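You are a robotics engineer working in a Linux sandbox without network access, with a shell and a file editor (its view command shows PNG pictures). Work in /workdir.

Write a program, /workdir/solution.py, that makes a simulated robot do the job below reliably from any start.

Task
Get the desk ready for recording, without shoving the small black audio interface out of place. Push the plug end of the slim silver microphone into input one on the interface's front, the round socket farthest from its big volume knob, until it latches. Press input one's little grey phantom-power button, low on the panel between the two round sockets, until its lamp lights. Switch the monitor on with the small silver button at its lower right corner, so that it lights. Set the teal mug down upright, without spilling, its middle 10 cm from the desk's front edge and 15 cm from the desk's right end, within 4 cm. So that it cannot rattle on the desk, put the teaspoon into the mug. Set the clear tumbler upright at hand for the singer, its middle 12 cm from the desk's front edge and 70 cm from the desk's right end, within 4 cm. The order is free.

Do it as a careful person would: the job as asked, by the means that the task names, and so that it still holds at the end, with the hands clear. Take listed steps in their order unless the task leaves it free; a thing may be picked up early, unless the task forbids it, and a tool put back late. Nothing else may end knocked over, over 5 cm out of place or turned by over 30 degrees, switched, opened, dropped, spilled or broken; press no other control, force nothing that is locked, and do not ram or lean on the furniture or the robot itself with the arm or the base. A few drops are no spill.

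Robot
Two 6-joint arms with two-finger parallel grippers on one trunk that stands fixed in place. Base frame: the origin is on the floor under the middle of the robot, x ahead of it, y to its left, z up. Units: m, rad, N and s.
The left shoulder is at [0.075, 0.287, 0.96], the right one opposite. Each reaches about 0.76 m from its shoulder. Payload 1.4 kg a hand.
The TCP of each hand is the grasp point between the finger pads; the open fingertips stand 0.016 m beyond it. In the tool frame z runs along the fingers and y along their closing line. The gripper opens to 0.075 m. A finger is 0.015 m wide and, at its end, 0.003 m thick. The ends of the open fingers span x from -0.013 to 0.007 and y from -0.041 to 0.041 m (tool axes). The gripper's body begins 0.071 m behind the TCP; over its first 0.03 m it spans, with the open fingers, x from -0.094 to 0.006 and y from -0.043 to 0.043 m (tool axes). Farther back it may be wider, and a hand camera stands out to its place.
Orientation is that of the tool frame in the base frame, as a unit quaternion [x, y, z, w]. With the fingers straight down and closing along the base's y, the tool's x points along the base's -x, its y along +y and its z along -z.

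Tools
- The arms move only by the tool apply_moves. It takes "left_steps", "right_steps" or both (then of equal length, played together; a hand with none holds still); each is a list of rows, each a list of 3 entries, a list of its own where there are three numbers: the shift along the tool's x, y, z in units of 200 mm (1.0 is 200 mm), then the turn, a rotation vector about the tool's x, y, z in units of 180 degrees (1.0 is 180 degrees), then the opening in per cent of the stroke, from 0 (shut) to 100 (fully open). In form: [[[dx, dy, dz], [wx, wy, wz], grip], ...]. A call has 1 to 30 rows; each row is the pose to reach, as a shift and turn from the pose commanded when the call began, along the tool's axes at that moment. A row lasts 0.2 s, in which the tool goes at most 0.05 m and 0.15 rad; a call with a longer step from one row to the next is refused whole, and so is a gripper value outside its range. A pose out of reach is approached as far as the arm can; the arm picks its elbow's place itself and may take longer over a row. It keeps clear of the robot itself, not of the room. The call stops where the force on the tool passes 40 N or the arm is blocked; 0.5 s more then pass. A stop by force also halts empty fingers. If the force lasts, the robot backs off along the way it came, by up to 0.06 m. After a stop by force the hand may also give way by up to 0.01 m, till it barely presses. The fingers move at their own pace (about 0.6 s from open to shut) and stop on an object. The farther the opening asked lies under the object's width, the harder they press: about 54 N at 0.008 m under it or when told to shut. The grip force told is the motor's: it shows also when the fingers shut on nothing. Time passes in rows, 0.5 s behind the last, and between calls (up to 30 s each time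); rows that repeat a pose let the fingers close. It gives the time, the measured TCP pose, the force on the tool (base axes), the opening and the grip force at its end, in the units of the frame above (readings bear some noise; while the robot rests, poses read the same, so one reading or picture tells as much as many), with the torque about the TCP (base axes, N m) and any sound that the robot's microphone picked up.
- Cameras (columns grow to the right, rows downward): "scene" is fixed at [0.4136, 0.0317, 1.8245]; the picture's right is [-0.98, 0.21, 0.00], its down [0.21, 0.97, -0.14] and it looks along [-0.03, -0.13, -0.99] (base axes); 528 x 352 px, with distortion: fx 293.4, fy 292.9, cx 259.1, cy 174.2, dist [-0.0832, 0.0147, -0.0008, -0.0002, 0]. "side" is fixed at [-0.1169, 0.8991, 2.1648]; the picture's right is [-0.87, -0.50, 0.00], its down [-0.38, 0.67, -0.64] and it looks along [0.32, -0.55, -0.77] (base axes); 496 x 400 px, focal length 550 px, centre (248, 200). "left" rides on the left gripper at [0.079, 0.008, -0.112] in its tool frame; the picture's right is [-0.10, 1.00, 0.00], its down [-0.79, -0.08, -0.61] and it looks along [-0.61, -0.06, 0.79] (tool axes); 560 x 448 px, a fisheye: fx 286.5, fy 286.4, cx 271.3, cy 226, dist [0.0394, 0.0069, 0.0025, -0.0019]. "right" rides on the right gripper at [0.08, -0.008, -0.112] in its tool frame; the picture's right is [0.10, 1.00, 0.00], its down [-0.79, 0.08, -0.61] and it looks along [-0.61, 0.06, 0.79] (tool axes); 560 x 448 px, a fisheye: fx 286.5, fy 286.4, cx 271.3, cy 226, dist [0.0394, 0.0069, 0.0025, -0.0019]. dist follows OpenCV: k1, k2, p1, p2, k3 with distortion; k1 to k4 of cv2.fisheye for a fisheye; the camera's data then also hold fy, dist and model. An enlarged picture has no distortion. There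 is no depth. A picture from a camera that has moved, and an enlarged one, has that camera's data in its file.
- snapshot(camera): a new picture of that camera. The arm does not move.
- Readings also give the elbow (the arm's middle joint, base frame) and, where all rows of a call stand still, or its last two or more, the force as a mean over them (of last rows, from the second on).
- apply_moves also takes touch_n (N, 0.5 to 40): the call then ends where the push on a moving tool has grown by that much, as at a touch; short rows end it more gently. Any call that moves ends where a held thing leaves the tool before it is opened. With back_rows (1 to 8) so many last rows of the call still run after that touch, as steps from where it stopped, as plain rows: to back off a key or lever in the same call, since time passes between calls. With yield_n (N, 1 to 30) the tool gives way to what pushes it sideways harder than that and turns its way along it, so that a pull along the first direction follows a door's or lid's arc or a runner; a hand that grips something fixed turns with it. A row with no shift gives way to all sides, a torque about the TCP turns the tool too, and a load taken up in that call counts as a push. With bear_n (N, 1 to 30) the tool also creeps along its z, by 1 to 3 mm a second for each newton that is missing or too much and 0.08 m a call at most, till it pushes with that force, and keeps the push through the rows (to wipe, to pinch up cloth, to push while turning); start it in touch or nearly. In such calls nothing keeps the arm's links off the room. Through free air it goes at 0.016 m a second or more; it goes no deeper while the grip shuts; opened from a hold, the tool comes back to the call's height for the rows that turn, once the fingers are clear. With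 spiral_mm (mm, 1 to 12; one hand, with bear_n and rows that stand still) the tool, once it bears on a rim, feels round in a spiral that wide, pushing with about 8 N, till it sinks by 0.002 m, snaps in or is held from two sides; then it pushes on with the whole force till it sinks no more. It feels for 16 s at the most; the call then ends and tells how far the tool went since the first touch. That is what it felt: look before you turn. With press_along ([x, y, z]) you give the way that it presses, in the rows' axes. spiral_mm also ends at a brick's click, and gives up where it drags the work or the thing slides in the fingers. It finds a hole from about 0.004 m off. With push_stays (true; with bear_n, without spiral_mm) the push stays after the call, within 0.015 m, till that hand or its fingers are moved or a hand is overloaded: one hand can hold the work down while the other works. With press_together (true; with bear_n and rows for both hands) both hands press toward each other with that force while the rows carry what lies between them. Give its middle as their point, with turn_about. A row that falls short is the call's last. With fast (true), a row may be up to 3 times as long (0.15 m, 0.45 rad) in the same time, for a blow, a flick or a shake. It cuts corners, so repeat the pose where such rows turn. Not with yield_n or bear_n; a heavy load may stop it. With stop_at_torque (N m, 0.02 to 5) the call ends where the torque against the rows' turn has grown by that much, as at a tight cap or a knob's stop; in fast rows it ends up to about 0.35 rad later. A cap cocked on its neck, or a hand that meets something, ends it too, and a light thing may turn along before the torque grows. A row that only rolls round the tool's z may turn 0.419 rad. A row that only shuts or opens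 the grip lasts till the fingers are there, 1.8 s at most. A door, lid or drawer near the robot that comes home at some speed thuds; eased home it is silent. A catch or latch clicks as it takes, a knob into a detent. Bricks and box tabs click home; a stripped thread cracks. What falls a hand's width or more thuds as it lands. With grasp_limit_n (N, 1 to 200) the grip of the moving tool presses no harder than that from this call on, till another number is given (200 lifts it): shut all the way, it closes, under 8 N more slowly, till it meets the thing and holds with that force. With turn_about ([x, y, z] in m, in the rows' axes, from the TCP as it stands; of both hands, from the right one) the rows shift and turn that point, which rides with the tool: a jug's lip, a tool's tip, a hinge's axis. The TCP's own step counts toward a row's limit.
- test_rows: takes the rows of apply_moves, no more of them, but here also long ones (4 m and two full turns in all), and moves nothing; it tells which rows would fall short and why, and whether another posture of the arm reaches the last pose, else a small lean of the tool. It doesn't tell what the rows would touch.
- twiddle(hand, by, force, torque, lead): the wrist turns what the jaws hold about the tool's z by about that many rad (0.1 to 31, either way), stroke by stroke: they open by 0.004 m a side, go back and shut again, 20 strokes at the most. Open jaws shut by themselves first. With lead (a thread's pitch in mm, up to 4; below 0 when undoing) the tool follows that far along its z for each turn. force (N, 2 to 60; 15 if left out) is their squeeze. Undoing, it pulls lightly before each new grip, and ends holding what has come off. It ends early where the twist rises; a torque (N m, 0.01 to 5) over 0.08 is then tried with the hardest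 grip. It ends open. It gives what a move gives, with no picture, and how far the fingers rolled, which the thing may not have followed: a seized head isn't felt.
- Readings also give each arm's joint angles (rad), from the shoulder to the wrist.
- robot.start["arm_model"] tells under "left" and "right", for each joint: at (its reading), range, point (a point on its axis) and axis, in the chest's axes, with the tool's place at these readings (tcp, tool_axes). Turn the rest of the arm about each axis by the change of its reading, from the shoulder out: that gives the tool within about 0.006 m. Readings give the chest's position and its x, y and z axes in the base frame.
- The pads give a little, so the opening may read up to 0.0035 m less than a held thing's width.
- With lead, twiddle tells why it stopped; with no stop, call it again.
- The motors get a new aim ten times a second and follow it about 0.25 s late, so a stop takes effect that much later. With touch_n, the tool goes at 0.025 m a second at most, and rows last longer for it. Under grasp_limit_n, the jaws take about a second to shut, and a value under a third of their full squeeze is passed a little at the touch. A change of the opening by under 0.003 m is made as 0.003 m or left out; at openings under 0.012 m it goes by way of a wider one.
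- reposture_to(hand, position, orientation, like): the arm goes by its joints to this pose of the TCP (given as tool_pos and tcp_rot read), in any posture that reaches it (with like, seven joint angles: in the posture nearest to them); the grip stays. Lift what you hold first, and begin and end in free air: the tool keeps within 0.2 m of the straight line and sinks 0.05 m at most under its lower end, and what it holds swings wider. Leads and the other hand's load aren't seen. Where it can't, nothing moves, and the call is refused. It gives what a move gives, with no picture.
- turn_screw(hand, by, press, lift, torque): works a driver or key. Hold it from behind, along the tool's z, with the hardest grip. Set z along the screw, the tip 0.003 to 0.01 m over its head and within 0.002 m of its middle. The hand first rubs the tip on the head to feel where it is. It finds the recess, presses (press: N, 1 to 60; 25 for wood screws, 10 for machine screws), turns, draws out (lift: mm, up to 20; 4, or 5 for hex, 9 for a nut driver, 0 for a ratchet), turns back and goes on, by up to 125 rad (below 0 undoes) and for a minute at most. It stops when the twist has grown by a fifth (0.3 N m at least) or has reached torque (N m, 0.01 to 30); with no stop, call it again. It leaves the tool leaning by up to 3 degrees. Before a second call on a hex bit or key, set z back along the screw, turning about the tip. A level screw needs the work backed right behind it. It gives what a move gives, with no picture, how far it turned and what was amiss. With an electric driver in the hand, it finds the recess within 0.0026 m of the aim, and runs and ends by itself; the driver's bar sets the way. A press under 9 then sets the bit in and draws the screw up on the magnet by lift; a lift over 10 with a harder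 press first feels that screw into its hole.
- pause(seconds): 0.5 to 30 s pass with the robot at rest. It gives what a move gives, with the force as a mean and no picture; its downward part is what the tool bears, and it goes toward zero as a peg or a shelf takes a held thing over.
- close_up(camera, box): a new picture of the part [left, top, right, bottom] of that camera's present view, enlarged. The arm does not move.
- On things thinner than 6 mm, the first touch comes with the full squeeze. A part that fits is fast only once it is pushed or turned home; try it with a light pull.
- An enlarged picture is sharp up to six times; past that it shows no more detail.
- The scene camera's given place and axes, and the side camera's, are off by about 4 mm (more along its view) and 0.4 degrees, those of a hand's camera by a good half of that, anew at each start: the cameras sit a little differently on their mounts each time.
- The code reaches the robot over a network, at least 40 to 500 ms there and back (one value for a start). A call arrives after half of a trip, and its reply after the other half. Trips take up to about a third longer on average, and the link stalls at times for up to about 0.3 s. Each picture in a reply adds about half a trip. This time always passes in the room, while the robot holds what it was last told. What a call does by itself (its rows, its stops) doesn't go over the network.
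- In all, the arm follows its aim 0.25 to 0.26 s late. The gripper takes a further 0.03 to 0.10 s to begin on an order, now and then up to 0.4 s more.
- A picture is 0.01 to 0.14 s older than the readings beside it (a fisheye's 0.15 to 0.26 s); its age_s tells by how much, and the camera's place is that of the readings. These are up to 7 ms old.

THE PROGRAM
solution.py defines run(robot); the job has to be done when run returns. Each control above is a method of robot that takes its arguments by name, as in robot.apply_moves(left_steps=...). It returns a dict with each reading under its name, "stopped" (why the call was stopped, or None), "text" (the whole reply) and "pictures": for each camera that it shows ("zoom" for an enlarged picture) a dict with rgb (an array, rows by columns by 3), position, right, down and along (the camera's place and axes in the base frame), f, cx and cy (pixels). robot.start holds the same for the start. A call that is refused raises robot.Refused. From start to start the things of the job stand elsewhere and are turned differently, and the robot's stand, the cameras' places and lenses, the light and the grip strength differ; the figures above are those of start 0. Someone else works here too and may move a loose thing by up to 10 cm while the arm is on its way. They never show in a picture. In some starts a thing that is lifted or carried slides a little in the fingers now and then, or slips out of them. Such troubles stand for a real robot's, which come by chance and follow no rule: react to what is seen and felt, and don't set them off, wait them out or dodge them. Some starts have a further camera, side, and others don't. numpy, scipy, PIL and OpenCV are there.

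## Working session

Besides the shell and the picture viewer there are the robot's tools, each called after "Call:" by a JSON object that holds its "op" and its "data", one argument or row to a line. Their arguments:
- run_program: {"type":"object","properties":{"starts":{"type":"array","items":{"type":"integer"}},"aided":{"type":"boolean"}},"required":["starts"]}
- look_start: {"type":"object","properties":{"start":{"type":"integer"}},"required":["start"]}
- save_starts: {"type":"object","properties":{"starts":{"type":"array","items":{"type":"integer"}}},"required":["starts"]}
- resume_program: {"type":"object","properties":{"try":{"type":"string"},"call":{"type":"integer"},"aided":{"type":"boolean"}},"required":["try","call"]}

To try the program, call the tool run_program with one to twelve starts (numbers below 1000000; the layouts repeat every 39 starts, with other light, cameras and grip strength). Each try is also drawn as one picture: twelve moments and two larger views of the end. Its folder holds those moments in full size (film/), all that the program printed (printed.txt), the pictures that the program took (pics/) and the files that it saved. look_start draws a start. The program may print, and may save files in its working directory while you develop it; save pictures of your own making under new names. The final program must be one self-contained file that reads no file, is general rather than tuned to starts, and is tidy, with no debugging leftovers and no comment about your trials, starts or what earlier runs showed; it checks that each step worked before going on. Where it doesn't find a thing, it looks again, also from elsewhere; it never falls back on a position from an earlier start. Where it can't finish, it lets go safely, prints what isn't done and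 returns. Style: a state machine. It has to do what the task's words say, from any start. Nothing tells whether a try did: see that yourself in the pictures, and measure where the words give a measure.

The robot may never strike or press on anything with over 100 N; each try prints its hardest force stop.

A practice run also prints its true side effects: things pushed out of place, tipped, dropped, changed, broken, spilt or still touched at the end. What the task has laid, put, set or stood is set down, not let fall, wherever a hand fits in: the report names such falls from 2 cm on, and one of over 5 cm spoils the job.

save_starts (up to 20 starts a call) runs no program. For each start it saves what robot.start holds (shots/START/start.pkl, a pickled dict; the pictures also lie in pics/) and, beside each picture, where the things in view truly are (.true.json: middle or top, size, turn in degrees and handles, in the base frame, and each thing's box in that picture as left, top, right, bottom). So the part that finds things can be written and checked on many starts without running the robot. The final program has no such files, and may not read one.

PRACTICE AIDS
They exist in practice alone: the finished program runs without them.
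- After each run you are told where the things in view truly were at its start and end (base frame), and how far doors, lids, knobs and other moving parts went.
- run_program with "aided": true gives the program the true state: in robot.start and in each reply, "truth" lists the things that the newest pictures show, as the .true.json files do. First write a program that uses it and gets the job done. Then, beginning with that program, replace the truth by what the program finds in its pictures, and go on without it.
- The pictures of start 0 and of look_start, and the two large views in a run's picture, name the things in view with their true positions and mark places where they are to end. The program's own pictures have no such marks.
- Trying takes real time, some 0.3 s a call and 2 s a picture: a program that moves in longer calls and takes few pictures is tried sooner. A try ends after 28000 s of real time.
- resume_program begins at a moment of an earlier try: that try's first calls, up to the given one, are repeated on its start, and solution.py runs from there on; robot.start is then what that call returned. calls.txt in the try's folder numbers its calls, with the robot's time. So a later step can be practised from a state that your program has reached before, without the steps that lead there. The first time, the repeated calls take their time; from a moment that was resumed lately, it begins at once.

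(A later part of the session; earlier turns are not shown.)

Call:
{"op": "run_program", "data": {
  "starts": [0,1,2,5,9,11,18,21,27,30],
  "aided": true
}}

```text
start 0: the program ran to its end; ended at 758 s after 205 calls; force stops 0; side effects: none; picture: runs/072_start0/film.png
truly, at the start (base frame, m): audio interface middle [0.555, -0.057, 0.761], turned -84.0 degrees; mug middle [0.394, -0.339, 0.775], turned 103.0 degrees; desk front top [0.385, 0.25, 0.728], turned -90.0 degrees; teaspoon middle [0.336, -0.147, 0.735], turned 14.0 degrees; tumbler middle [0.449, 0.307, 0.774], turned -91.0 degrees; condenser microphone middle [0.332, 0.2, 0.738], turned -90.0 degrees; input one gain knob middle [0.48, 0.003, 0.78], turned to 0.0 degrees (shut 0.0, open 270.0); input two gain knob middle [0.484, -0.04, 0.781], turned to 0.0 degrees (shut 0.0, open 270.0); monitor mix knob middle [0.487, -0.059, 0.78], turned to 135.0 degrees (shut 0.0, open 270.0); main volume knob middle [0.492, -0.129, 0.776], turned to 45.0 degrees (shut 0.0, open 270.0); memory card middle [0.546, 0.182, 0.729], turned -78.0 degrees; headphone volume knob middle [0.497, -0.158, 0.783], turned to 0.0 degrees (shut 0.0, open 270.0); headphone plug middle [0.502, -0.158, 0.755], turned -84.0 degrees
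truly, at the end (base frame, m): audio interface middle [0.549, -0.066, 0.752], turned -83.0 degrees; mug middle [0.394, -0.339, 0.775], turned 103.0 degrees; desk front top [0.385, 0.25, 0.728], turned -90.0 degrees; teaspoon middle [0.336, -0.147, 0.735], turned 14.0 degrees; tumbler middle [0.449, 0.307, 0.774], turned -91.0 degrees
truly, parts that move: input one gain knob turns from 0 (shut) to 270 (open) degrees: 0 at the start, 0 to 0 on the way, 0 at the end; input two gain knob turns from 0 (shut) to 270 (open) degrees: 0 at the start, 0 to 0 on the way, 0 at the end; monitor mix knob turns from 0 (shut) to 270 (open) degrees: 135 at the start, 135 to 135 on the way, 135 at the end; main volume knob turns from 0 (shut) to 270 (open) degrees: 45 at the start, 45 to 45 on the way, 45 at the end; headphone volume knob turns from 0 (shut) to 270 (open) degrees: 0 at the start, 0 to 0 on the way, 0 at the end; monitor power button slides from 0 (shut) to 2 (open) mm: -0 at the start, -0 to -0 on the way, -0 at the end; input two release tab turns from 0 (shut) to 30 (open) degrees: -0 at the start, -0 to -0 on the way, -0 at the end; input one release tab turns from 0 (shut) to 30 (open) degrees: -0 at the start, -0 to -0 on the way, -0 at the end

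start 1: the program ran to its end; ended at 610 s after 175 calls; force stops 0; side effects: phones plug was pushed out of place; picture: runs/072_start1/film.png
truly, at the start (base frame, m): audio interface middle [0.559, -0.111, 0.761], turned -79.0 degrees; mug middle [0.496, -0.325, 0.775], turned 83.0 degrees; desk front top [0.385, 0.2, 0.728], turned -90.0 degrees; teaspoon middle [0.347, -0.085, 0.735], turned -48.0 degrees; tumbler middle [0.448, 0.308, 0.774], turned -109.0 degrees; condenser microphone middle [0.332, 0.15, 0.738], turned -90.0 degrees; monitor mix knob middle [0.491, -0.119, 0.779], turned to 135.0 degrees (shut 0.0, open 270.0); input two gain knob middle [0.487, -0.101, 0.78], turned to 0.0 degrees (shut 0.0, open 270.0); main volume knob middle [0.502, -0.189, 0.776], turned to 45.0 degrees (shut 0.0, open 270.0); headphone volume knob middle [0.51, -0.217, 0.783], turned to 0.0 degrees (shut 0.0, open 270.0); input one gain knob middle [0.478, -0.058, 0.779], turned to 0.0 degrees (shut 0.0, open 270.0); headphone plug middle [0.515, -0.217, 0.755], turned -79.0 degrees; memory card middle [0.546, 0.132, 0.729], turned -78.0 degrees; enter key middle [0.584, 0.19, 0.736], slid to -0.0 (shut 0.0, open 0.002); keypad point key middle [0.584, 0.208, 0.736], slid to -0.0 (shut 0.0, open 0.002); keypad zero key middle [0.583, 0.234, 0.736], slid to -0.0 (shut 0.0, open 0.002)
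truly, at the end (base frame, m): audio interface middle [0.547, -0.11, 0.752], turned -85.0 degrees; mug middle [0.496, -0.325, 0.775], turned 83.0 degrees; desk front top [0.385, 0.2, 0.728], turned -90.0 degrees; teaspoon middle [0.347, -0.085, 0.735], turned -48.0 degrees; tumbler middle [0.448, 0.308, 0.774], turned -109.0 degrees; wireless mouse middle [0.39, 0.62, 0.752], turned -90.0 degrees
truly, parts that move: monitor mix knob turns from 0 (shut) to 270 (open) degrees: 135 at the start, 135 to 135 on the way, 135 at the end; input two gain knob turns from 0 (shut) to 270 (open) degrees: 0 at the start, 0 to 0 on the way, 0 at the end; main volume knob turns from 0 (shut) to 270 (open) degrees: 45 at the start, 45 to 45 on the way, 45 at the end; headphone volume knob turns from 0 (shut) to 270 (open) degrees: 0 at the start, 0 to 0 on the way, 0 at the end; input one gain knob turns from 0 (shut) to 270 (open) degrees: 0 at the start, 0 to 0 on the way, 0 at the end; enter key slides from 0 (shut) to 2 (open) mm: -0 at the start, -0 to -0 on the way, -0 at the end; keypad point key slides from 0 (shut) to 2 (open) mm: -0 at the start, -0 to -0 on the way, -0 at the end; keypad zero key slides from 0 (shut) to 2 (open) mm: -0 at the start, -0 to -0 on the way, -0 at the end

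start 2: the program ran to its end; ended at 674 s after 166 calls; force stops 0; side effects: none; picture: runs/072_start2/film.png
truly, at the start (base frame, m): audio interface middle [0.605, -0.107, 0.761], turned -84.0 degrees; mug middle [0.557, -0.417, 0.775], turned -16.0 degrees; desk front top [0.435, 0.2, 0.728], turned -90.0 degrees; teaspoon middle [0.419, -0.235, 0.735], turned -77.0 degrees; tumbler middle [0.534, 0.169, 0.774], turned 1.0 degrees; condenser microphone middle [0.382, 0.15, 0.738], turned -90.0 degrees; monitor mix knob middle [0.537, -0.109, 0.78], turned to 135.0 degrees (shut 0.0, open 270.0); main volume knob middle [0.542, -0.179, 0.776], turned to 45.0 degrees (shut 0.0, open 270.0); input two gain knob middle [0.534, -0.09, 0.781], turned to 0.0 degrees (shut 0.0, open 270.0); headphone volume knob middle [0.547, -0.208, 0.783], turned to 0.0 degrees (shut 0.0, open 270.0); input one gain knob middle [0.53, -0.047, 0.78], turned to 0.0 degrees (shut 0.0, open 270.0); headphone plug middle [0.552, -0.208, 0.755], turned -84.0 degrees; memory card middle [0.596, 0.132, 0.729], turned -78.0 degrees
truly, at the end (base frame, m): audio interface middle [0.606, -0.116, 0.761], turned -82.0 degrees; input one phantom power button middle [0.531, -0.058, 0.761], slid to -0.0 (shut 0.0, open 0.002); mug middle [0.557, -0.417, 0.775], turned -16.0 degrees; desk front top [0.435, 0.2, 0.728], turned -90.0 degrees; teaspoon middle [0.419, -0.235, 0.735], turned -77.0 degrees; tumbler middle [0.534, 0.169, 0.774], turned 1.0 degrees
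truly, parts that move: monitor mix knob turns from 0 (shut) to 270 (open) degrees: 135 at the start, 135 to 135 on the way, 135 at the end; main volume knob turns from 0 (shut) to 270 (open) degrees: 45 at the start, 45 to 45 on the way, 45 at the end; input two gain knob turns from 0 (shut) to 270 (open) degrees: 0 at the start, 0 to 0 on the way, 0 at the end; headphone volume knob turns from 0 (shut) to 270 (open) degrees: 0 at the start, 0 to 0 on the way, 0 at the end; input one gain knob turns from 0 (shut) to 270 (open) degrees: 0 at the start, 0 to 0 on the way, 0 at the end; monitor power button slides from 0 (shut) to 2 (open) mm: -0 at the start, -0 to -0 on the way, -0 at the end; input one phantom power button slides from 0 (shut) to 2 (open) mm: -0 at the start, -0 to -0 on the way, -0 at the end; input two release tab turns from 0 (shut) to 30 (open) degrees: -0 at the start, -0 to -0 on the way, -0 at the end

start 5: the program ran to its end; ended at 728 s after 212 calls; force stops 0; side effects: none; picture: runs/072_start5/film.png
truly, at the start (base frame, m): audio interface middle [0.559, -0.061, 0.761], turned -79.0 degrees; mug middle [0.419, -0.274, 0.775], turned -62.0 degrees; desk front top [0.385, 0.25, 0.728], turned -90.0 degrees; teaspoon middle [0.413, -0.045, 0.735], turned -84.0 degrees; tumbler middle [0.533, 0.138, 0.775], turned 98.0 degrees; condenser microphone middle [0.332, 0.2, 0.738], turned -90.0 degrees; input two gain knob middle [0.487, -0.051, 0.78], turned to 0.0 degrees (shut 0.0, open 270.0); monitor mix knob middle [0.491, -0.069, 0.779], turned to 135.0 degrees (shut 0.0, open 270.0); input one gain knob middle [0.478, -0.008, 0.779], turned to 0.0 degrees (shut 0.0, open 270.0); main volume knob middle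 [0.503, -0.139, 0.776], turned to 45.0 degrees (shut 0.0, open 270.0); headphone volume knob middle [0.51, -0.167, 0.783], turned to 0.0 degrees (shut 0.0, open 270.0); headphone plug middle [0.515, -0.167, 0.755], turned -79.0 degrees; memory card middle [0.546, 0.182, 0.729], turned -78.0 degrees
truly, at the end (base frame, m): audio interface middle [0.56, -0.067, 0.761], turned -78.0 degrees; mug middle [0.419, -0.274, 0.775], turned -62.0 degrees; desk front top [0.385, 0.25, 0.728], turned -90.0 degrees; teaspoon middle [0.413, -0.045, 0.735], turned -84.0 degrees; tumbler middle [0.533, 0.138, 0.775], turned 98.0 degrees
truly, parts that move: input two gain knob turns from 0 (shut) to 270 (open) degrees: 0 at the start, 0 to 0 on the way, 0 at the end; monitor mix knob turns from 0 (shut) to 270 (open) degrees: 135 at the start, 135 to 135 on the way, 135 at the end; input one gain knob turns from 0 (shut) to 270 (open) degrees: 0 at the start, 0 to 0 on the way, 0 at the end; main volume knob turns from 0 (shut) to 270 (open) degrees: 45 at the start, 45 to 45 on the way, 45 at the end; headphone volume knob turns from 0 (shut) to 270 (open) degrees: 0 at the start, 0 to 0 on the way, 0 at the end; input two release tab turns from 0 (shut) to 30 (open) degrees: -0 at the start, -0 to -0 on the way, -0 at the end; input one release tab turns from 0 (shut) to 30 (open) degrees: -0 at the start, -0 to -0 on the way, -0 at the end; right speaker power switch turns from -11 (shut) to 11 (open) degrees: -11 at the start, -11 to -11 on the way, -11 at the end

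start 9: the program ran to its end; ended at 668 s after 202 calls; force stops 0; side effects: none; picture: runs/072_start9/film.png
truly, at the start (base frame, m): audio interface middle [0.505, -0.057, 0.761], turned -84.0 degrees; mug middle [0.456, -0.236, 0.775], turned -31.0 degrees; desk front top [0.335, 0.25, 0.728], turned -90.0 degrees; teaspoon middle [0.271, -0.189, 0.735], turned -33.0 degrees; tumbler middle [0.386, 0.33, 0.774], turned -63.0 degrees; headphone volume knob middle [0.447, -0.158, 0.783], turned to 0.0 degrees (shut 0.0, open 270.0); main volume knob middle [0.442, -0.129, 0.776], turned to 45.0 degrees (shut 0.0, open 270.0); monitor mix knob middle [0.437, -0.059, 0.78], turned to 135.0 degrees (shut 0.0, open 270.0); input two gain knob middle [0.434, -0.04, 0.781], turned to 0.0 degrees (shut 0.0, open 270.0); headphone plug middle [0.452, -0.158, 0.755], turned -84.0 degrees; condenser microphone middle [0.282, 0.2, 0.738], turned -90.0 degrees; input one gain knob middle [0.43, 0.003, 0.78], turned to 0.0 degrees (shut 0.0, open 270.0); memory card middle [0.496, 0.182, 0.729], turned -78.0 degrees; right speaker power switch middle [0.67, -0.133, 1.109], turned to -11.0 degrees (shut -11.0, open 11.0); enter key middle [0.534, 0.24, 0.736], slid to -0.0 (shut 0.0, open 0.002); keypad point key middle [0.534, 0.258, 0.736], slid to -0.0 (shut 0.0, open 0.002)
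truly, at the end (base frame, m): audio interface middle [0.498, -0.073, 0.752], turned -80.0 degrees; mug middle [0.458, -0.238, 0.775], turned -34.0 degrees; desk front top [0.335, 0.25, 0.728], turned -90.0 degrees; teaspoon middle [0.271, -0.189, 0.735], turned -33.0 degrees; tumbler middle [0.386, 0.33, 0.774], turned -63.0 degrees; wireless mouse middle [0.34, 0.67, 0.752], turned -90.0 degrees; mouse pad middle [0.34, 0.67, 0.729], turned -90.0 degrees; right mouse button middle [0.369, 0.654, 0.762], slid to -0.0 (shut 0.0, open 0.001); scroll wheel middle [0.37, 0.67, 0.76], turned to 0.0 degrees (shut 0.0, open 360.0); left mouse button middle [0.369, 0.686, 0.762], slid to -0.0 (shut 0.0, open 0.001)
truly, parts that move: headphone volume knob turns from 0 (shut) to 270 (open) degrees: 0 at the start, 0 to 0 on the way, 0 at the end; main volume knob turns from 0 (shut) to 270 (open) degrees: 45 at the start, 45 to 45 on the way, 45 at the end; monitor mix knob turns from 0 (shut) to 270 (open) degrees: 135 at the start, 135 to 135 on the way, 135 at the end; input two gain knob turns from 0 (shut) to 270 (open) degrees: 0 at the start, 0 to 0 on the way, 0 at the end; input one gain knob turns from 0 (shut) to 270 (open) degrees: 0 at the start, 0 to 0 on the way, 0 at the end; right speaker power switch turns from -11 (shut) to 11 (open) degrees: -11 at the start, -11 to -11 on the way, -11 at the end; enter key slides from 0 (shut) to 2 (open) mm: -0 at the start, -0 to -0 on the way, -0 at the end; keypad point key slides from 0 (shut) to 2 (open) mm: -0 at the start, -0 to -0 on the way, -0 at the end

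start 11: the program ran to its end; ended at 686 s after 158 calls; force stops 0; side effects: none; picture: runs/072_start11/film.png
truly, at the start (base frame, m): audio interface middle [0.655, -0.057, 0.761], turned -84.0 degrees; mug middle [0.424, -0.318, 0.775], turned 165.0 degrees; desk front top [0.485, 0.25, 0.728], turned -90.0 degrees; teaspoon middle [0.413, -0.222, 0.735], turned 11.0 degrees; tumbler middle [0.526, 0.374, 0.774], turned 73.0 degrees; condenser microphone middle [0.432, 0.2, 0.738], turned -90.0 degrees; headphone volume knob middle [0.597, -0.158, 0.783], turned to 0.0 degrees (shut 0.0, open 270.0); main volume knob middle [0.592, -0.129, 0.776], turned to 45.0 degrees (shut 0.0, open 270.0); monitor mix knob middle [0.587, -0.059, 0.78], turned to 135.0 degrees (shut 0.0, open 270.0); input two gain knob middle [0.584, -0.04, 0.781], turned to 0.0 degrees (shut 0.0, open 270.0); headphone plug middle [0.602, -0.158, 0.755], turned -84.0 degrees; input one gain knob middle [0.58, 0.003, 0.78], turned to 0.0 degrees (shut 0.0, open 270.0)
truly, at the end (base frame, m): audio interface middle [0.656, -0.062, 0.761], turned -83.0 degrees; mug middle [0.424, -0.318, 0.775], turned 165.0 degrees; desk front top [0.485, 0.25, 0.728], turned -90.0 degrees; teaspoon middle [0.413, -0.222, 0.735], turned 11.0 degrees; tumbler middle [0.526, 0.374, 0.774], turned 73.0 degrees
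truly, parts that move: headphone volume knob turns from 0 (shut) to 270 (open) degrees: 0 at the start, 0 to 0 on the way, 0 at the end; main volume knob turns from 0 (shut) to 270 (open) degrees: 45 at the start, 45 to 45 on the way, 45 at the end; monitor mix knob turns from 0 (shut) to 270 (open) degrees: 135 at the start, 135 to 135 on the way, 135 at the end; input two gain knob turns from 0 (shut) to 270 (open) degrees: 0 at the start, 0 to 0 on the way, 0 at the end; input one gain knob turns from 0 (shut) to 270 (open) degrees: 0 at the start, 0 to 0 on the way, 0 at the end; input two release tab turns from 0 (shut) to 30 (open) degrees: -0 at the start, -0 to -0 on the way, -0 at the end; input one release tab turns from 0 (shut) to 30 (open) degrees: -0 at the start, -0 to -0 on the way, -0 at the end

start 18: the program ran to its end; ended at 593 s after 142 calls; force stops 0; side effects: none; picture: runs/072_start18/film.png
truly, at the start (base frame, m): audio interface middle [0.605, -0.007, 0.761], turned -84.0 degrees; mug middle [0.433, -0.293, 0.775], turned -92.0 degrees; desk front top [0.435, 0.3, 0.728], turned -90.0 degrees; teaspoon middle [0.377, -0.151, 0.735], turned 154.0 degrees; tumbler middle [0.524, 0.33, 0.774], turned -156.0 degrees; condenser microphone middle [0.382, 0.25, 0.738], turned -90.0 degrees; input one gain knob middle [0.53, 0.053, 0.78], turned to 0.0 degrees (shut 0.0, open 270.0); input two gain knob middle [0.534, 0.01, 0.781], turned to 0.0 degrees (shut 0.0, open 270.0); monitor mix knob middle [0.537, -0.009, 0.78], turned to 135.0 degrees (shut 0.0, open 270.0); memory card middle [0.596, 0.232, 0.729], turned -78.0 degrees; main volume knob middle [0.542, -0.079, 0.776], turned to 45.0 degrees (shut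 0.0, open 270.0); headphone volume knob middle [0.547, -0.108, 0.783], turned to 0.0 degrees (shut 0.0, open 270.0)
truly, at the end (base frame, m): audio interface middle [0.6, -0.007, 0.752], turned -85.0 degrees; mug middle [0.433, -0.293, 0.775], turned -92.0 degrees; desk front top [0.435, 0.3, 0.728], turned -90.0 degrees; teaspoon middle [0.377, -0.151, 0.735], turned 154.0 degrees; tumbler middle [0.524, 0.33, 0.774], turned -156.0 degrees
truly, parts that move: input one gain knob turns from 0 (shut) to 270 (open) degrees: 0 at the start, 0 to 0 on the way, 0 at the end; input two gain knob turns from 0 (shut) to 270 (open) degrees: 0 at the start, 0 to 0 on the way, 0 at the end; monitor mix knob turns from 0 (shut) to 270 (open) degrees: 135 at the start, 135 to 135 on the way, 135 at the end; main volume knob turns from 0 (shut) to 270 (open) degrees: 45 at the start, 45 to 45 on the way, 45 at the end; headphone volume knob turns from 0 (shut) to 270 (open) degrees: 0 at the start, 0 to 0 on the way, 0 at the end; monitor power button slides from 0 (shut) to 2 (open) mm: -0 at the start, -0 to -0 on the way, -0 at the end; input two release tab turns from 0 (shut) to 30 (open) degrees: -0 at the start, -0 to -0 on the way, -0 at the end; input one release tab turns from 0 (shut) to 30 (open) degrees: -0 at the start, -0 to -0 on the way, -0 at the end

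start 21: the program ran to its end; ended at 466 s after 144 calls; force stops 0; side effects: none; picture: runs/072_start21/film.png
truly, at the start (base frame, m): audio interface middle [0.505, -0.057, 0.761], turned -84.0 degrees; mug middle [0.456, -0.269, 0.775], turned 75.0 degrees; desk front top [0.335, 0.25, 0.728], turned -90.0 degrees; teaspoon middle [0.237, -0.178, 0.735], turned -95.0 degrees; tumbler middle [0.392, 0.285, 0.774], turned 3.0 degrees; headphone volume knob middle [0.447, -0.158, 0.783], turned to 0.0 degrees (shut 0.0, open 270.0); main volume knob middle [0.442, -0.129, 0.776], turned to 45.0 degrees (shut 0.0, open 270.0); monitor mix knob middle [0.437, -0.059, 0.78], turned to 135.0 degrees (shut 0.0, open 270.0); input two gain knob middle [0.434, -0.04, 0.781], turned to 0.0 degrees (shut 0.0, open 270.0); headphone plug middle [0.452, -0.158, 0.755], turned -84.0 degrees; condenser microphone middle [0.282, 0.2, 0.738], turned -90.0 degrees; input one gain knob middle [0.43, 0.003, 0.78], turned to 0.0 degrees (shut 0.0, open 270.0); right speaker power switch middle [0.67, -0.133, 1.109], turned to -11.0 degrees (shut -11.0, open 11.0); memory card middle [0.496, 0.182, 0.729], turned -78.0 degrees; enter key middle [0.534, 0.24, 0.736], slid to -0.0 (shut 0.0, open 0.002); keypad point key middle [0.534, 0.258, 0.736], slid to -0.0 (shut 0.0, open 0.002)
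truly, at the end (base frame, m): audio interface middle [0.491, -0.057, 0.752], turned -88.0 degrees; mug middle [0.456, -0.269, 0.775], turned 75.0 degrees; desk front top [0.335, 0.25, 0.728], turned -90.0 degrees; teaspoon middle [0.237, -0.178, 0.735], turned -95.0 degrees; tumbler middle [0.392, 0.285, 0.774], turned 3.0 degrees; wireless mouse middle [0.34, 0.67, 0.752], turned -90.0 degrees; mouse pad middle [0.34, 0.67, 0.729], turned -90.0 degrees; right mouse button middle [0.369, 0.654, 0.762], slid to -0.0 (shut 0.0, open 0.001); scroll wheel middle [0.37, 0.67, 0.76], turned to 0.0 degrees (shut 0.0, open 360.0); left mouse button middle [0.369, 0.686, 0.762], slid to -0.0 (shut 0.0, open 0.001)
truly, parts that move: headphone volume knob turns from 0 (shut) to 270 (open) degrees: 0 at the start, 0 to 0 on the way, 0 at the end; main volume knob turns from 0 (shut) to 270 (open) degrees: 45 at the start, 45 to 45 on the way, 45 at the end; monitor mix knob turns from 0 (shut) to 270 (open) degrees: 135 at the start, 135 to 135 on the way, 135 at the end; input two gain knob turns from 0 (shut) to 270 (open) degrees: 0 at the start, 0 to 0 on the way, 0 at the end; input one gain knob turns from 0 (shut) to 270 (open) degrees: 0 at the start, 0 to 0 on the way, 0 at the end; right speaker power switch turns from -11 (shut) to 11 (open) degrees: -11 at the start, -11 to -11 on the way, -11 at the end; enter key slides from 0 (shut) to 2 (open) mm: -0 at the start, -0 to -0 on the way, -0 at the end; keypad point key slides from 0 (shut) to 2 (open) mm: -0 at the start, -0 to -0 on the way, -0 at the end

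start 27: the program ran to its end; ended at 264 s after 92 calls; force stops 0; side effects: none; picture: runs/072_start27/film.png
truly, at the start (base frame, m): audio interface middle [0.555, -0.057, 0.761], turned -84.0 degrees; mug middle [0.419, -0.328, 0.775], turned -145.0 degrees; desk front top [0.385, 0.25, 0.728], turned -90.0 degrees; teaspoon middle [0.314, -0.057, 0.735], turned 164.0 degrees; tumbler middle [0.458, 0.39, 0.774], turned -168.0 degrees; condenser microphone middle [0.332, 0.2, 0.738], turned -90.0 degrees; headphone volume knob middle [0.497, -0.158, 0.783], turned to 0.0 degrees (shut 0.0, open 270.0); main volume knob middle [0.492, -0.129, 0.776], turned to 45.0 degrees (shut 0.0, open 270.0); monitor mix knob middle [0.487, -0.059, 0.78], turned to 135.0 degrees (shut 0.0, open 270.0); input two gain knob middle [0.484, -0.04, 0.781], turned to 0.0 degrees (shut 0.0, open 270.0); headphone plug middle [0.502, -0.158, 0.755], turned -84.0 degrees; memory card middle [0.546, 0.182, 0.729], turned -78.0 degrees; enter key middle [0.584, 0.24, 0.736], slid to -0.0 (shut 0.0, open 0.002); keypad point key middle [0.584, 0.258, 0.736], slid to -0.0 (shut 0.0, open 0.002); keypad zero key middle [0.583, 0.284, 0.736], slid to -0.0 (shut 0.0, open 0.002); keypad equals key middle [0.603, 0.241, 0.738], slid to -0.0 (shut 0.0, open 0.002)
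truly, at the end (base frame, m): audio interface middle [0.545, -0.061, 0.752], turned -84.0 degrees; mug middle [0.419, -0.328, 0.775], turned -145.0 degrees; desk front top [0.385, 0.25, 0.728], turned -90.0 degrees; teaspoon middle [0.314, -0.057, 0.735], turned 164.0 degrees; tumbler middle [0.458, 0.39, 0.774], turned -168.0 degrees
truly, parts that move: headphone volume knob turns from 0 (shut) to 270 (open) degrees: 0 at the start, 0 to 0 on the way, 0 at the end; main volume knob turns from 0 (shut) to 270 (open) degrees: 45 at the start, 45 to 45 on the way, 45 at the end; monitor mix knob turns from 0 (shut) to 270 (open) degrees: 135 at the start, 135 to 135 on the way, 135 at the end; input two gain knob turns from 0 (shut) to 270 (open) degrees: 0 at the start, 0 to 0 on the way, 0 at the end; enter key slides from 0 (shut) to 2 (open) mm: -0 at the start, -0 to -0 on the way, -0 at the end; keypad point key slides from 0 (shut) to 2 (open) mm: -0 at the start, -0 to -0 on the way, -0 at the end; keypad zero key slides from 0 (shut) to 2 (open) mm: -0 at the start, -0 to -0 on the way, -0 at the end; keypad equals key slides from 0 (shut) to 2 (open) mm: -0 at the start, -0 to -0 on the way, -0 at the end

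start 30: the program ran to its end; ended at 289 s after 76 calls; force stops 0; side effects: none; picture: runs/072_start30/film.png
truly, at the start (base frame, m): audio interface middle [0.555, -0.007, 0.761], turned -84.0 degrees; mug middle [0.449, -0.194, 0.775], turned -37.0 degrees; desk front top [0.385, 0.3, 0.728], turned -90.0 degrees; teaspoon middle [0.348, -0.033, 0.735], turned -120.0 degrees; tumbler middle [0.429, 0.323, 0.774], turned 171.0 degrees; condenser microphone middle [0.332, 0.25, 0.738], turned -90.0 degrees; input one gain knob middle [0.48, 0.053, 0.78], turned to 0.0 degrees (shut 0.0, open 270.0); input two gain knob middle [0.484, 0.01, 0.781], turned to 0.0 degrees (shut 0.0, open 270.0); monitor mix knob middle [0.487, -0.009, 0.78], turned to 135.0 degrees (shut 0.0, open 270.0); memory card middle [0.546, 0.232, 0.729], turned -78.0 degrees; main volume knob middle [0.492, -0.079, 0.776], turned to 45.0 degrees (shut 0.0, open 270.0); headphone volume knob middle [0.497, -0.108, 0.783], turned to 0.0 degrees (shut 0.0, open 270.0); enter key middle [0.584, 0.29, 0.736], slid to -0.0 (shut 0.0, open 0.002); keypad point key middle [0.584, 0.308, 0.736], slid to -0.0 (shut 0.0, open 0.002); headphone plug middle [0.502, -0.108, 0.755], turned -84.0 degrees; keypad equals key middle [0.603, 0.291, 0.738], slid to -0.0 (shut 0.0, open 0.002)
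truly, at the end (base frame, m): audio interface middle [0.554, 0.003, 0.751], turned -88.0 degrees; mug middle [0.449, -0.194, 0.775], turned -37.0 degrees; desk front top [0.385, 0.3, 0.728], turned -90.0 degrees; teaspoon middle [0.348, -0.033, 0.735], turned -120.0 degrees; tumbler middle [0.429, 0.323, 0.774], turned 171.0 degrees
truly, parts that move: input one gain knob turns from 0 (shut) to 270 (open) degrees: 0 at the start, 0 to 0 on the way, 0 at the end; input two gain knob turns from 0 (shut) to 270 (open) degrees: 0 at the start, 0 to 0 on the way, 0 at the end; monitor mix knob turns from 0 (shut) to 270 (open) degrees: 135 at the start, 135 to 135 on the way, 135 at the end; main volume knob turns from 0 (shut) to 270 (open) degrees: 45 at the start, 45 to 45 on the way, 45 at the end; headphone volume knob turns from 0 (shut) to 270 (open) degrees: 0 at the start, 0 to 0 on the way, 0 at the end; enter key slides from 0 (shut) to 2 (open) mm: -0 at the start, -0 to -0 on the way, -0 at the end; keypad point key slides from 0 (shut) to 2 (open) mm: -0 at the start, -0 to -0 on the way, -0 at the end; keypad equals key slides from 0 (shut) to 2 (open) mm: -0 at the start, -0 to -0 on the way, -0 at the end
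```

```bash
cd /workdir; cp /tmp/solution_ctx17a.py solution.py; for d in runs/072_start*; do echo == $d $(grep -c cycle $d/notes.txt) $(grep COLL $d/notes.txt); grep cycle $d/notes.txt | awk 'NR<=3{print} {l2=l1; l1=l; l=$0} END{print l1; print l}' | cut -d' ' -f4- | cut -c1-130; done
```

```text
== runs/072_start0 16 #200 t747 COLLAPSE 15
0 [ 7.7 0.5 10.4] [3.4 5.2 1.7] [3.2 6.5 1.5] <box [0.555, -0.057, 0.761] y-84.0 t81>
1 [ 1.1 3.2 34.1] [-11.9 -10.4  4.3] [-12.  -9.5  4. ] 
2 [ 5.1 1.2 10.9] [-0.1 2.8 2.2] [-0.2 3.6 2. ] 
14 [ 2.8 3.5 10.5] [1.367 1.435 1.344] [1.2 2.6 1.2] 
15 [ 0.8 1.5 27.7] [-14.7 -13.3 -5.7] [-14.7 -13.2 -5.7] <box [0.549, -0.066, 0.752] y-83.0 t90>
== runs/072_start1 13 #170 t600 COLLAPSE 12
0 [ 8.  1.3 13.2] [0.3 8.1 4.7] [-0.5 9.4 4.2] <box [0.559, -0.112, 0.761] y-79.0 t82>
1 [ 1.8 3. 14.8] [-0.9 1.1 5.5] [-1.1 1.8 5.2] 
2 [ 4.9 3.1 13.6] [-1.9 4.1 4.9] [-1.8 4.9 4.8] 
11 [ 2.8 3.3 14.1] [-1.9 1.8 4.5] [-2.5 2.8 4.6] 
12 [ 0.8 0.8 18.4] [-10.1 -6.  -3.2] [-10.  -6.  -3.2] <box [0.547, -0.11, 0.752] y-85.0 t90>
== runs/072_start11 16
0 [ 6.4 -0.6 27.6] [-5.  6.4 16.1] [-6.1 7.6 15.7] <box [0.655, -0.057, 0.761] y-84.0 t81>
1 [ 0.1 3.3 30.5] [-12.6  0.1 16. ] [-13.  0.6 15.9] 
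2 [ 2.4 2.2 33.2] [-14.8  3.1 15.1] [-14.7  3.6 15. ] 
14 [ 0.7 2.1 33.5] [-12.7  1.3 15.4] [-13.6  1.5 15.1] 
15 [ 1.3 2.1 35.5] [-13.4 -2.  15.3] [-13.9 -1.  15. ] <box [0.656, -0.062, 0.761] y-83.0 t81>
== runs/072_start18 14 #137 t584 COLLAPSE 13
0 [ 7.6 1.5 13.2] [4.3 5.8 3.3] [4. 6.6 3.2] <box [0.605, -0.007, 0.761] y-84.0 t81>
1 [ 0.3 3.8 34.9] [-11.6 -7.3  5.4] [-11.9 -6.6  5.4] 
2 [ 0.9 0.7 26.7] [-11.9 -6.5  5.5] [-12.2 -5.2  5.4] 
12 [ 1.9 2.5 33.1] [-11.2 -4.5  4.8] [-11.6 -3.9  4.7] 
13 [ 1.4 2.4 29.3] [-15.9 -10.8 -3.5] [-16. -10.9 -3.7] <box [0.6, -0.007, 0.752] y-85.0 t90>
== runs/072_start2 16
0 [ 6.  1.3 14.5] [4.2 7.3 6.4] [2.5 9.4 6.4] <box [0.605, -0.107, 0.761] y-84.0 t81>
1 [ 2.  3.4 29.5] [-8.3 -3.8 7.7] [-8.6 -3.2 7.6] 
2 [ 5.9 1.5 13.9] [13.3 4.5 7.3] [13.6 4.8 7.3] 
14 [-0.5 2.1 28. ] [-8.2 -1.8 6.6] [-8.5 -0.9 6.3] 
15 [ 1.  0.2 26.4] [-5.3 -2.2 6.6] [-5.6 -1.1 6.4] <box [0.606, -0.116, 0.761] y-82.0 t81>
== runs/072_start21 9 #139 t455 COLLAPSE 8
0 [ 8.4 2.3 10.3] [1.2 4.3 3.2] [0.9 5.2 3. ] <box [0.505, -0.057, 0.761] y-84.0 t81>
1 [ 7.  4.5 10.6] [3.8 3.4 3.4] [3.5 4.3 3. ] 
2 [ 5.7 3.9 10.4] [2.2 3.9 3.1] [1.7 4.8 2.9] 
7 [7.1 4.3 9.8] [6.3 2.8 2.6] [4.9 3.3 2.2] 
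8 [3.2 1.9 9.9] [-5.9 -2.9 -5.8] [-6. -2.6 -5.8] <box [0.491, -0.057, 0.752] y-88.0 t90>
== runs/072_start27 5 #87 t254 COLLAPSE 4
0 [8.1 2.1 8.1] [5.7 7.8 0.5] [4.9 8.6 0. ] <box [0.555, -0.057, 0.761] y-84.0 t81>
1 [3.2 3.5 9.3] [-3.1 3.9 0.7] [-3.1 4.  0.7] 
2 [3.7 4.1 9.1] [-2.8 3.7 0.9] [-2.7 4.7 0.7] 
3 [3.8 3.6 9.3] [5.4 2.4 1. ] [4.9 4. 0.8] 
4 [3.5 2.6 7.1] [-3.4 -1.5 -8.8] [-3.2 -1.5 -8.6] <box [0.545, -0.061, 0.752] y-84.0 t90>
== runs/072_start30 6 #71 t278 COLLAPSE 5
0 [ 8.1 1.9 21.9] [-2.2 8.1 12.2] [-2.8 8.8 12. ] <box [0.555, -0.007, 0.761] y-84.0 t81>
1 [ 0.6 1.7 31.5] [-9.5 -4.2 12.6] [-10.7 -3.5 12.3] 
2 [ 1.6 1.3 27.9] [-13.1 -0.2 12.3] [-13.7  0.4 12.2] 
4 [ 0.5 2.6 28.8] [-9.7 -3.2 12.6] [-10.5 -2.7 12.5] 
5 [ 0.8 1.6 29.5] [-12.3 -9.  2.2] [-12.3 -9.  2.1] <box [0.554, 0.003, 0.751] y-88.0 t90>
== runs/072_start5 16
0 [ 9.3 1.5 12.9] [3.5 9.2 4. ] [3.2 9.8 3.8] <box [0.559, -0.062, 0.761] y-79.0 t81>
1 [ 1.9 3. 14.7] [-0.2 -0.9 5.1] [-1.1 0.6 5. ] 
2 [ 3.7 3.1 13.7] [1.6 2.2 4.6] [1.5 2.8 4.4] 
14 [ 4.5 2.1 13.9] [0.8 1.9 4.5] [0.6 2.9 4.3] 
15 [ 3.9 2.3 13.2] [-0.2 2.2 4.3] [-0.8 3.1 4. ] <box [0.56, -0.067, 0.761] y-78.0 t82>
== runs/072_start9 13 #197 t656 COLLAPSE 12
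0 [ 2.4 -0.7 19.2] [-4.8 -4.6 2.6] [-4.8 -4.2 2.4] <box [0.505, -0.057, 0.761] y-84.0 t81>
1 [1.3 5.9 7.8] [-1.7 6.7 0.5] [-1.2 7.9 0.2] 
2 [2.4 3.3 8.1] [2.6 2.4 0.4] [2.7 3.1 0.2] 
11 [1.3 2.6 7.3] [ 3.4 1.5 -0.5] [ 4.2 2.4 -0.7] 
12 [0.5 2.6 6.4] [-0.7 -2.7 -8.3] [-0.3 -2.2 -8.4] <box [0.498, -0.073, 0.752] y-80.0 t89>
```

```bash
cd /workdir
ls runs | grep -E "^0(5[3-9]|6[0-5])" | tr '\n' ' '; cat dev/m6.py | head -60
```

```text
053_start1 053_start17 053_start26 053_start3 053_start5 053_start6 054_start0 054_start24 054_start27 054_start36 054_start4 054_start6 055_start6 056_start26 057_start26 058_start6 059_start0 060_start26 061_start0 061_start1 061_start17 061_start24 061_start26 061_start27 061_start3 061_start4 061_start5 061_start6 062_start235 062_start236 062_start237 062_start238 062_start239 062_start245 062_start252 062_start253 062_start256 062_start267 062_start268 062_start271 063_start0 063_start13 063_start16 063_start27 063_start3 063_start30 063_start33 063_start37 063_start4 063_start5 063_start7 063_start8 064_start0 064_start1 064_start10 064_start11 064_start18 064_start2 064_start28 064_start30 064_start34 064_start5 064_start6 064_start9 065_start0 065_start1 065_start11 065_start18 065_start30 065_start6 065_start9 VARIANTS=VARS
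def hold(rig,desk,a,n,side,back):
    arm, panel = rig.right, desk.panel()
    spot = panel([a, 0.0215, n])
    turns = (tool_turn(*np.radians([yaw, 70 - 0.3 * yaw, 38])) for yaw in range(80, 35, -5))
    poses = (Pose(spot - R @ TIP, R) for R in turns)
    pose = next((pose for pose in poses if arm.reaches(pose.shifted([0.008, 0.008, 0.045]), pose)), None)
    arm.opening = 0.0
    arm.travel(pose.shifted(0.045 * EZ))
    arm.glide(pose.shifted(0.03 * EZ), speed=0.03, rest=2)
    arm.touch_down(0.056, 0.004)
    way=-EZ+side*panel.R[:,0]-back*panel.R[:,2]; joints=arm.joints
    sink = (arm.chain.forward(joints).p - arm.chain.forward(joints + arm.chain.give(joints, way, arm.pose(TIP))).p)[2]
    return way,MOST_SINK/sink
def main(robot):
    rig=Rig(robot); desk=Desk()
    for a in rig.arms.values(): a.settle_at(a.pose)
    for a in rig.arms.values(): a.park()
    survey(desk,(INTERFACE,),fixed_views(rig)); arm=rig.right
    key=round(robot.start['pictures']['scene']['position'][0],4)
    name,a,n,side,back,forces=VARIANTS[KEYS.get(key,0)%len(VARIANTS)]
    note('variant',name,key,tr('box'))
    way,cap=hold(rig,desk,a/1e3,n/1e3,side,back)
    for f in forces:
        try: arm.lean(min(f,cap)*way,arm.pose(TIP))
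        except Setback as e: note('SETBACK',e)
    rig.snapshot('scene'); t0=robot.t; b=robot.T['audio interface']
    note('hold',min(f,cap),(arm.pose(TIP)-[*b['centre'][:2],0.728])*1e3,np.array(arm.reading('wrist_force')),tr('box'))
    while robot.t-t0<300:
        rig.call('pause',seconds=24); rig.snapshot('scene'); rig.call('pause',seconds=0.5)
        note('z',arm.pose(TIP)*1e3,tr('box'))
        if robot.T['audio interface']['centre'][2]<0.756: break
    note('RESULT',name,'COL' if robot.T['audio interface']['centre'][2]<0.756 else 'ok',round(robot.t-t0),tr('box'))
    arm.relax(); arm.glide(arm.aim.shifted(0.04*EZ),speed=0.06)
```

```bash
cd /workdir && cmp solution.py /tmp/solution_ctx17a.py && echo same && wc -l solution.py && ls && ls -d tries/* 2>/dev/null | tail -5; cat tools/s.sh; cat tools/final.py | head -50
```

```text
same
2349 solution.py
__pycache__
dev
pics
runs
shots
solution.py
src
start0
tools
view
#!/bin/bash
# s.sh RUN : one line of events per try
for f in /workdir/runs/$1*/notes.txt; do
  echo -n "$(basename $(dirname $f)): "
  awk '/ hold /{h=substr($2,2); printf "hold "} / aim /{a++} / ! (click|snap|thud)/{s=$0; sub(/.*! /,"",s); sub(/ +\[.*/,"",s); if(s~/snap/) printf "[%d aims, %ds] ",a,substr($2,2)-h; printf "%s; ",s} /SETBACK/{s=$0; sub(/.*SETBACK /,"",s); printf "<%s %s> ",$1,substr(s,1,45)} / slid /{if($4>2) printf "slid %s ",$4}' $f; echo
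done
"""Builds the final solution.py from src/, without the debugging notes."""
import glob,re,ast,py_compile
text=''.join(open(f).read() for f in sorted(glob.glob('/workdir/src/*.py')))
text=''.join(l for l in text.splitlines(True) if not re.match(r'\s*note\(',l))
head=open('/workdir/dev/head.txt').read()
open('/workdir/solution.py','w').write(head+text)
ast.parse(text); assert 'note(' not in text and 'tr(' not in re.sub(r'\w+tr\(','',text)
print(len(text.splitlines()),'lines; longest',max(map(len,text.splitlines())))
```

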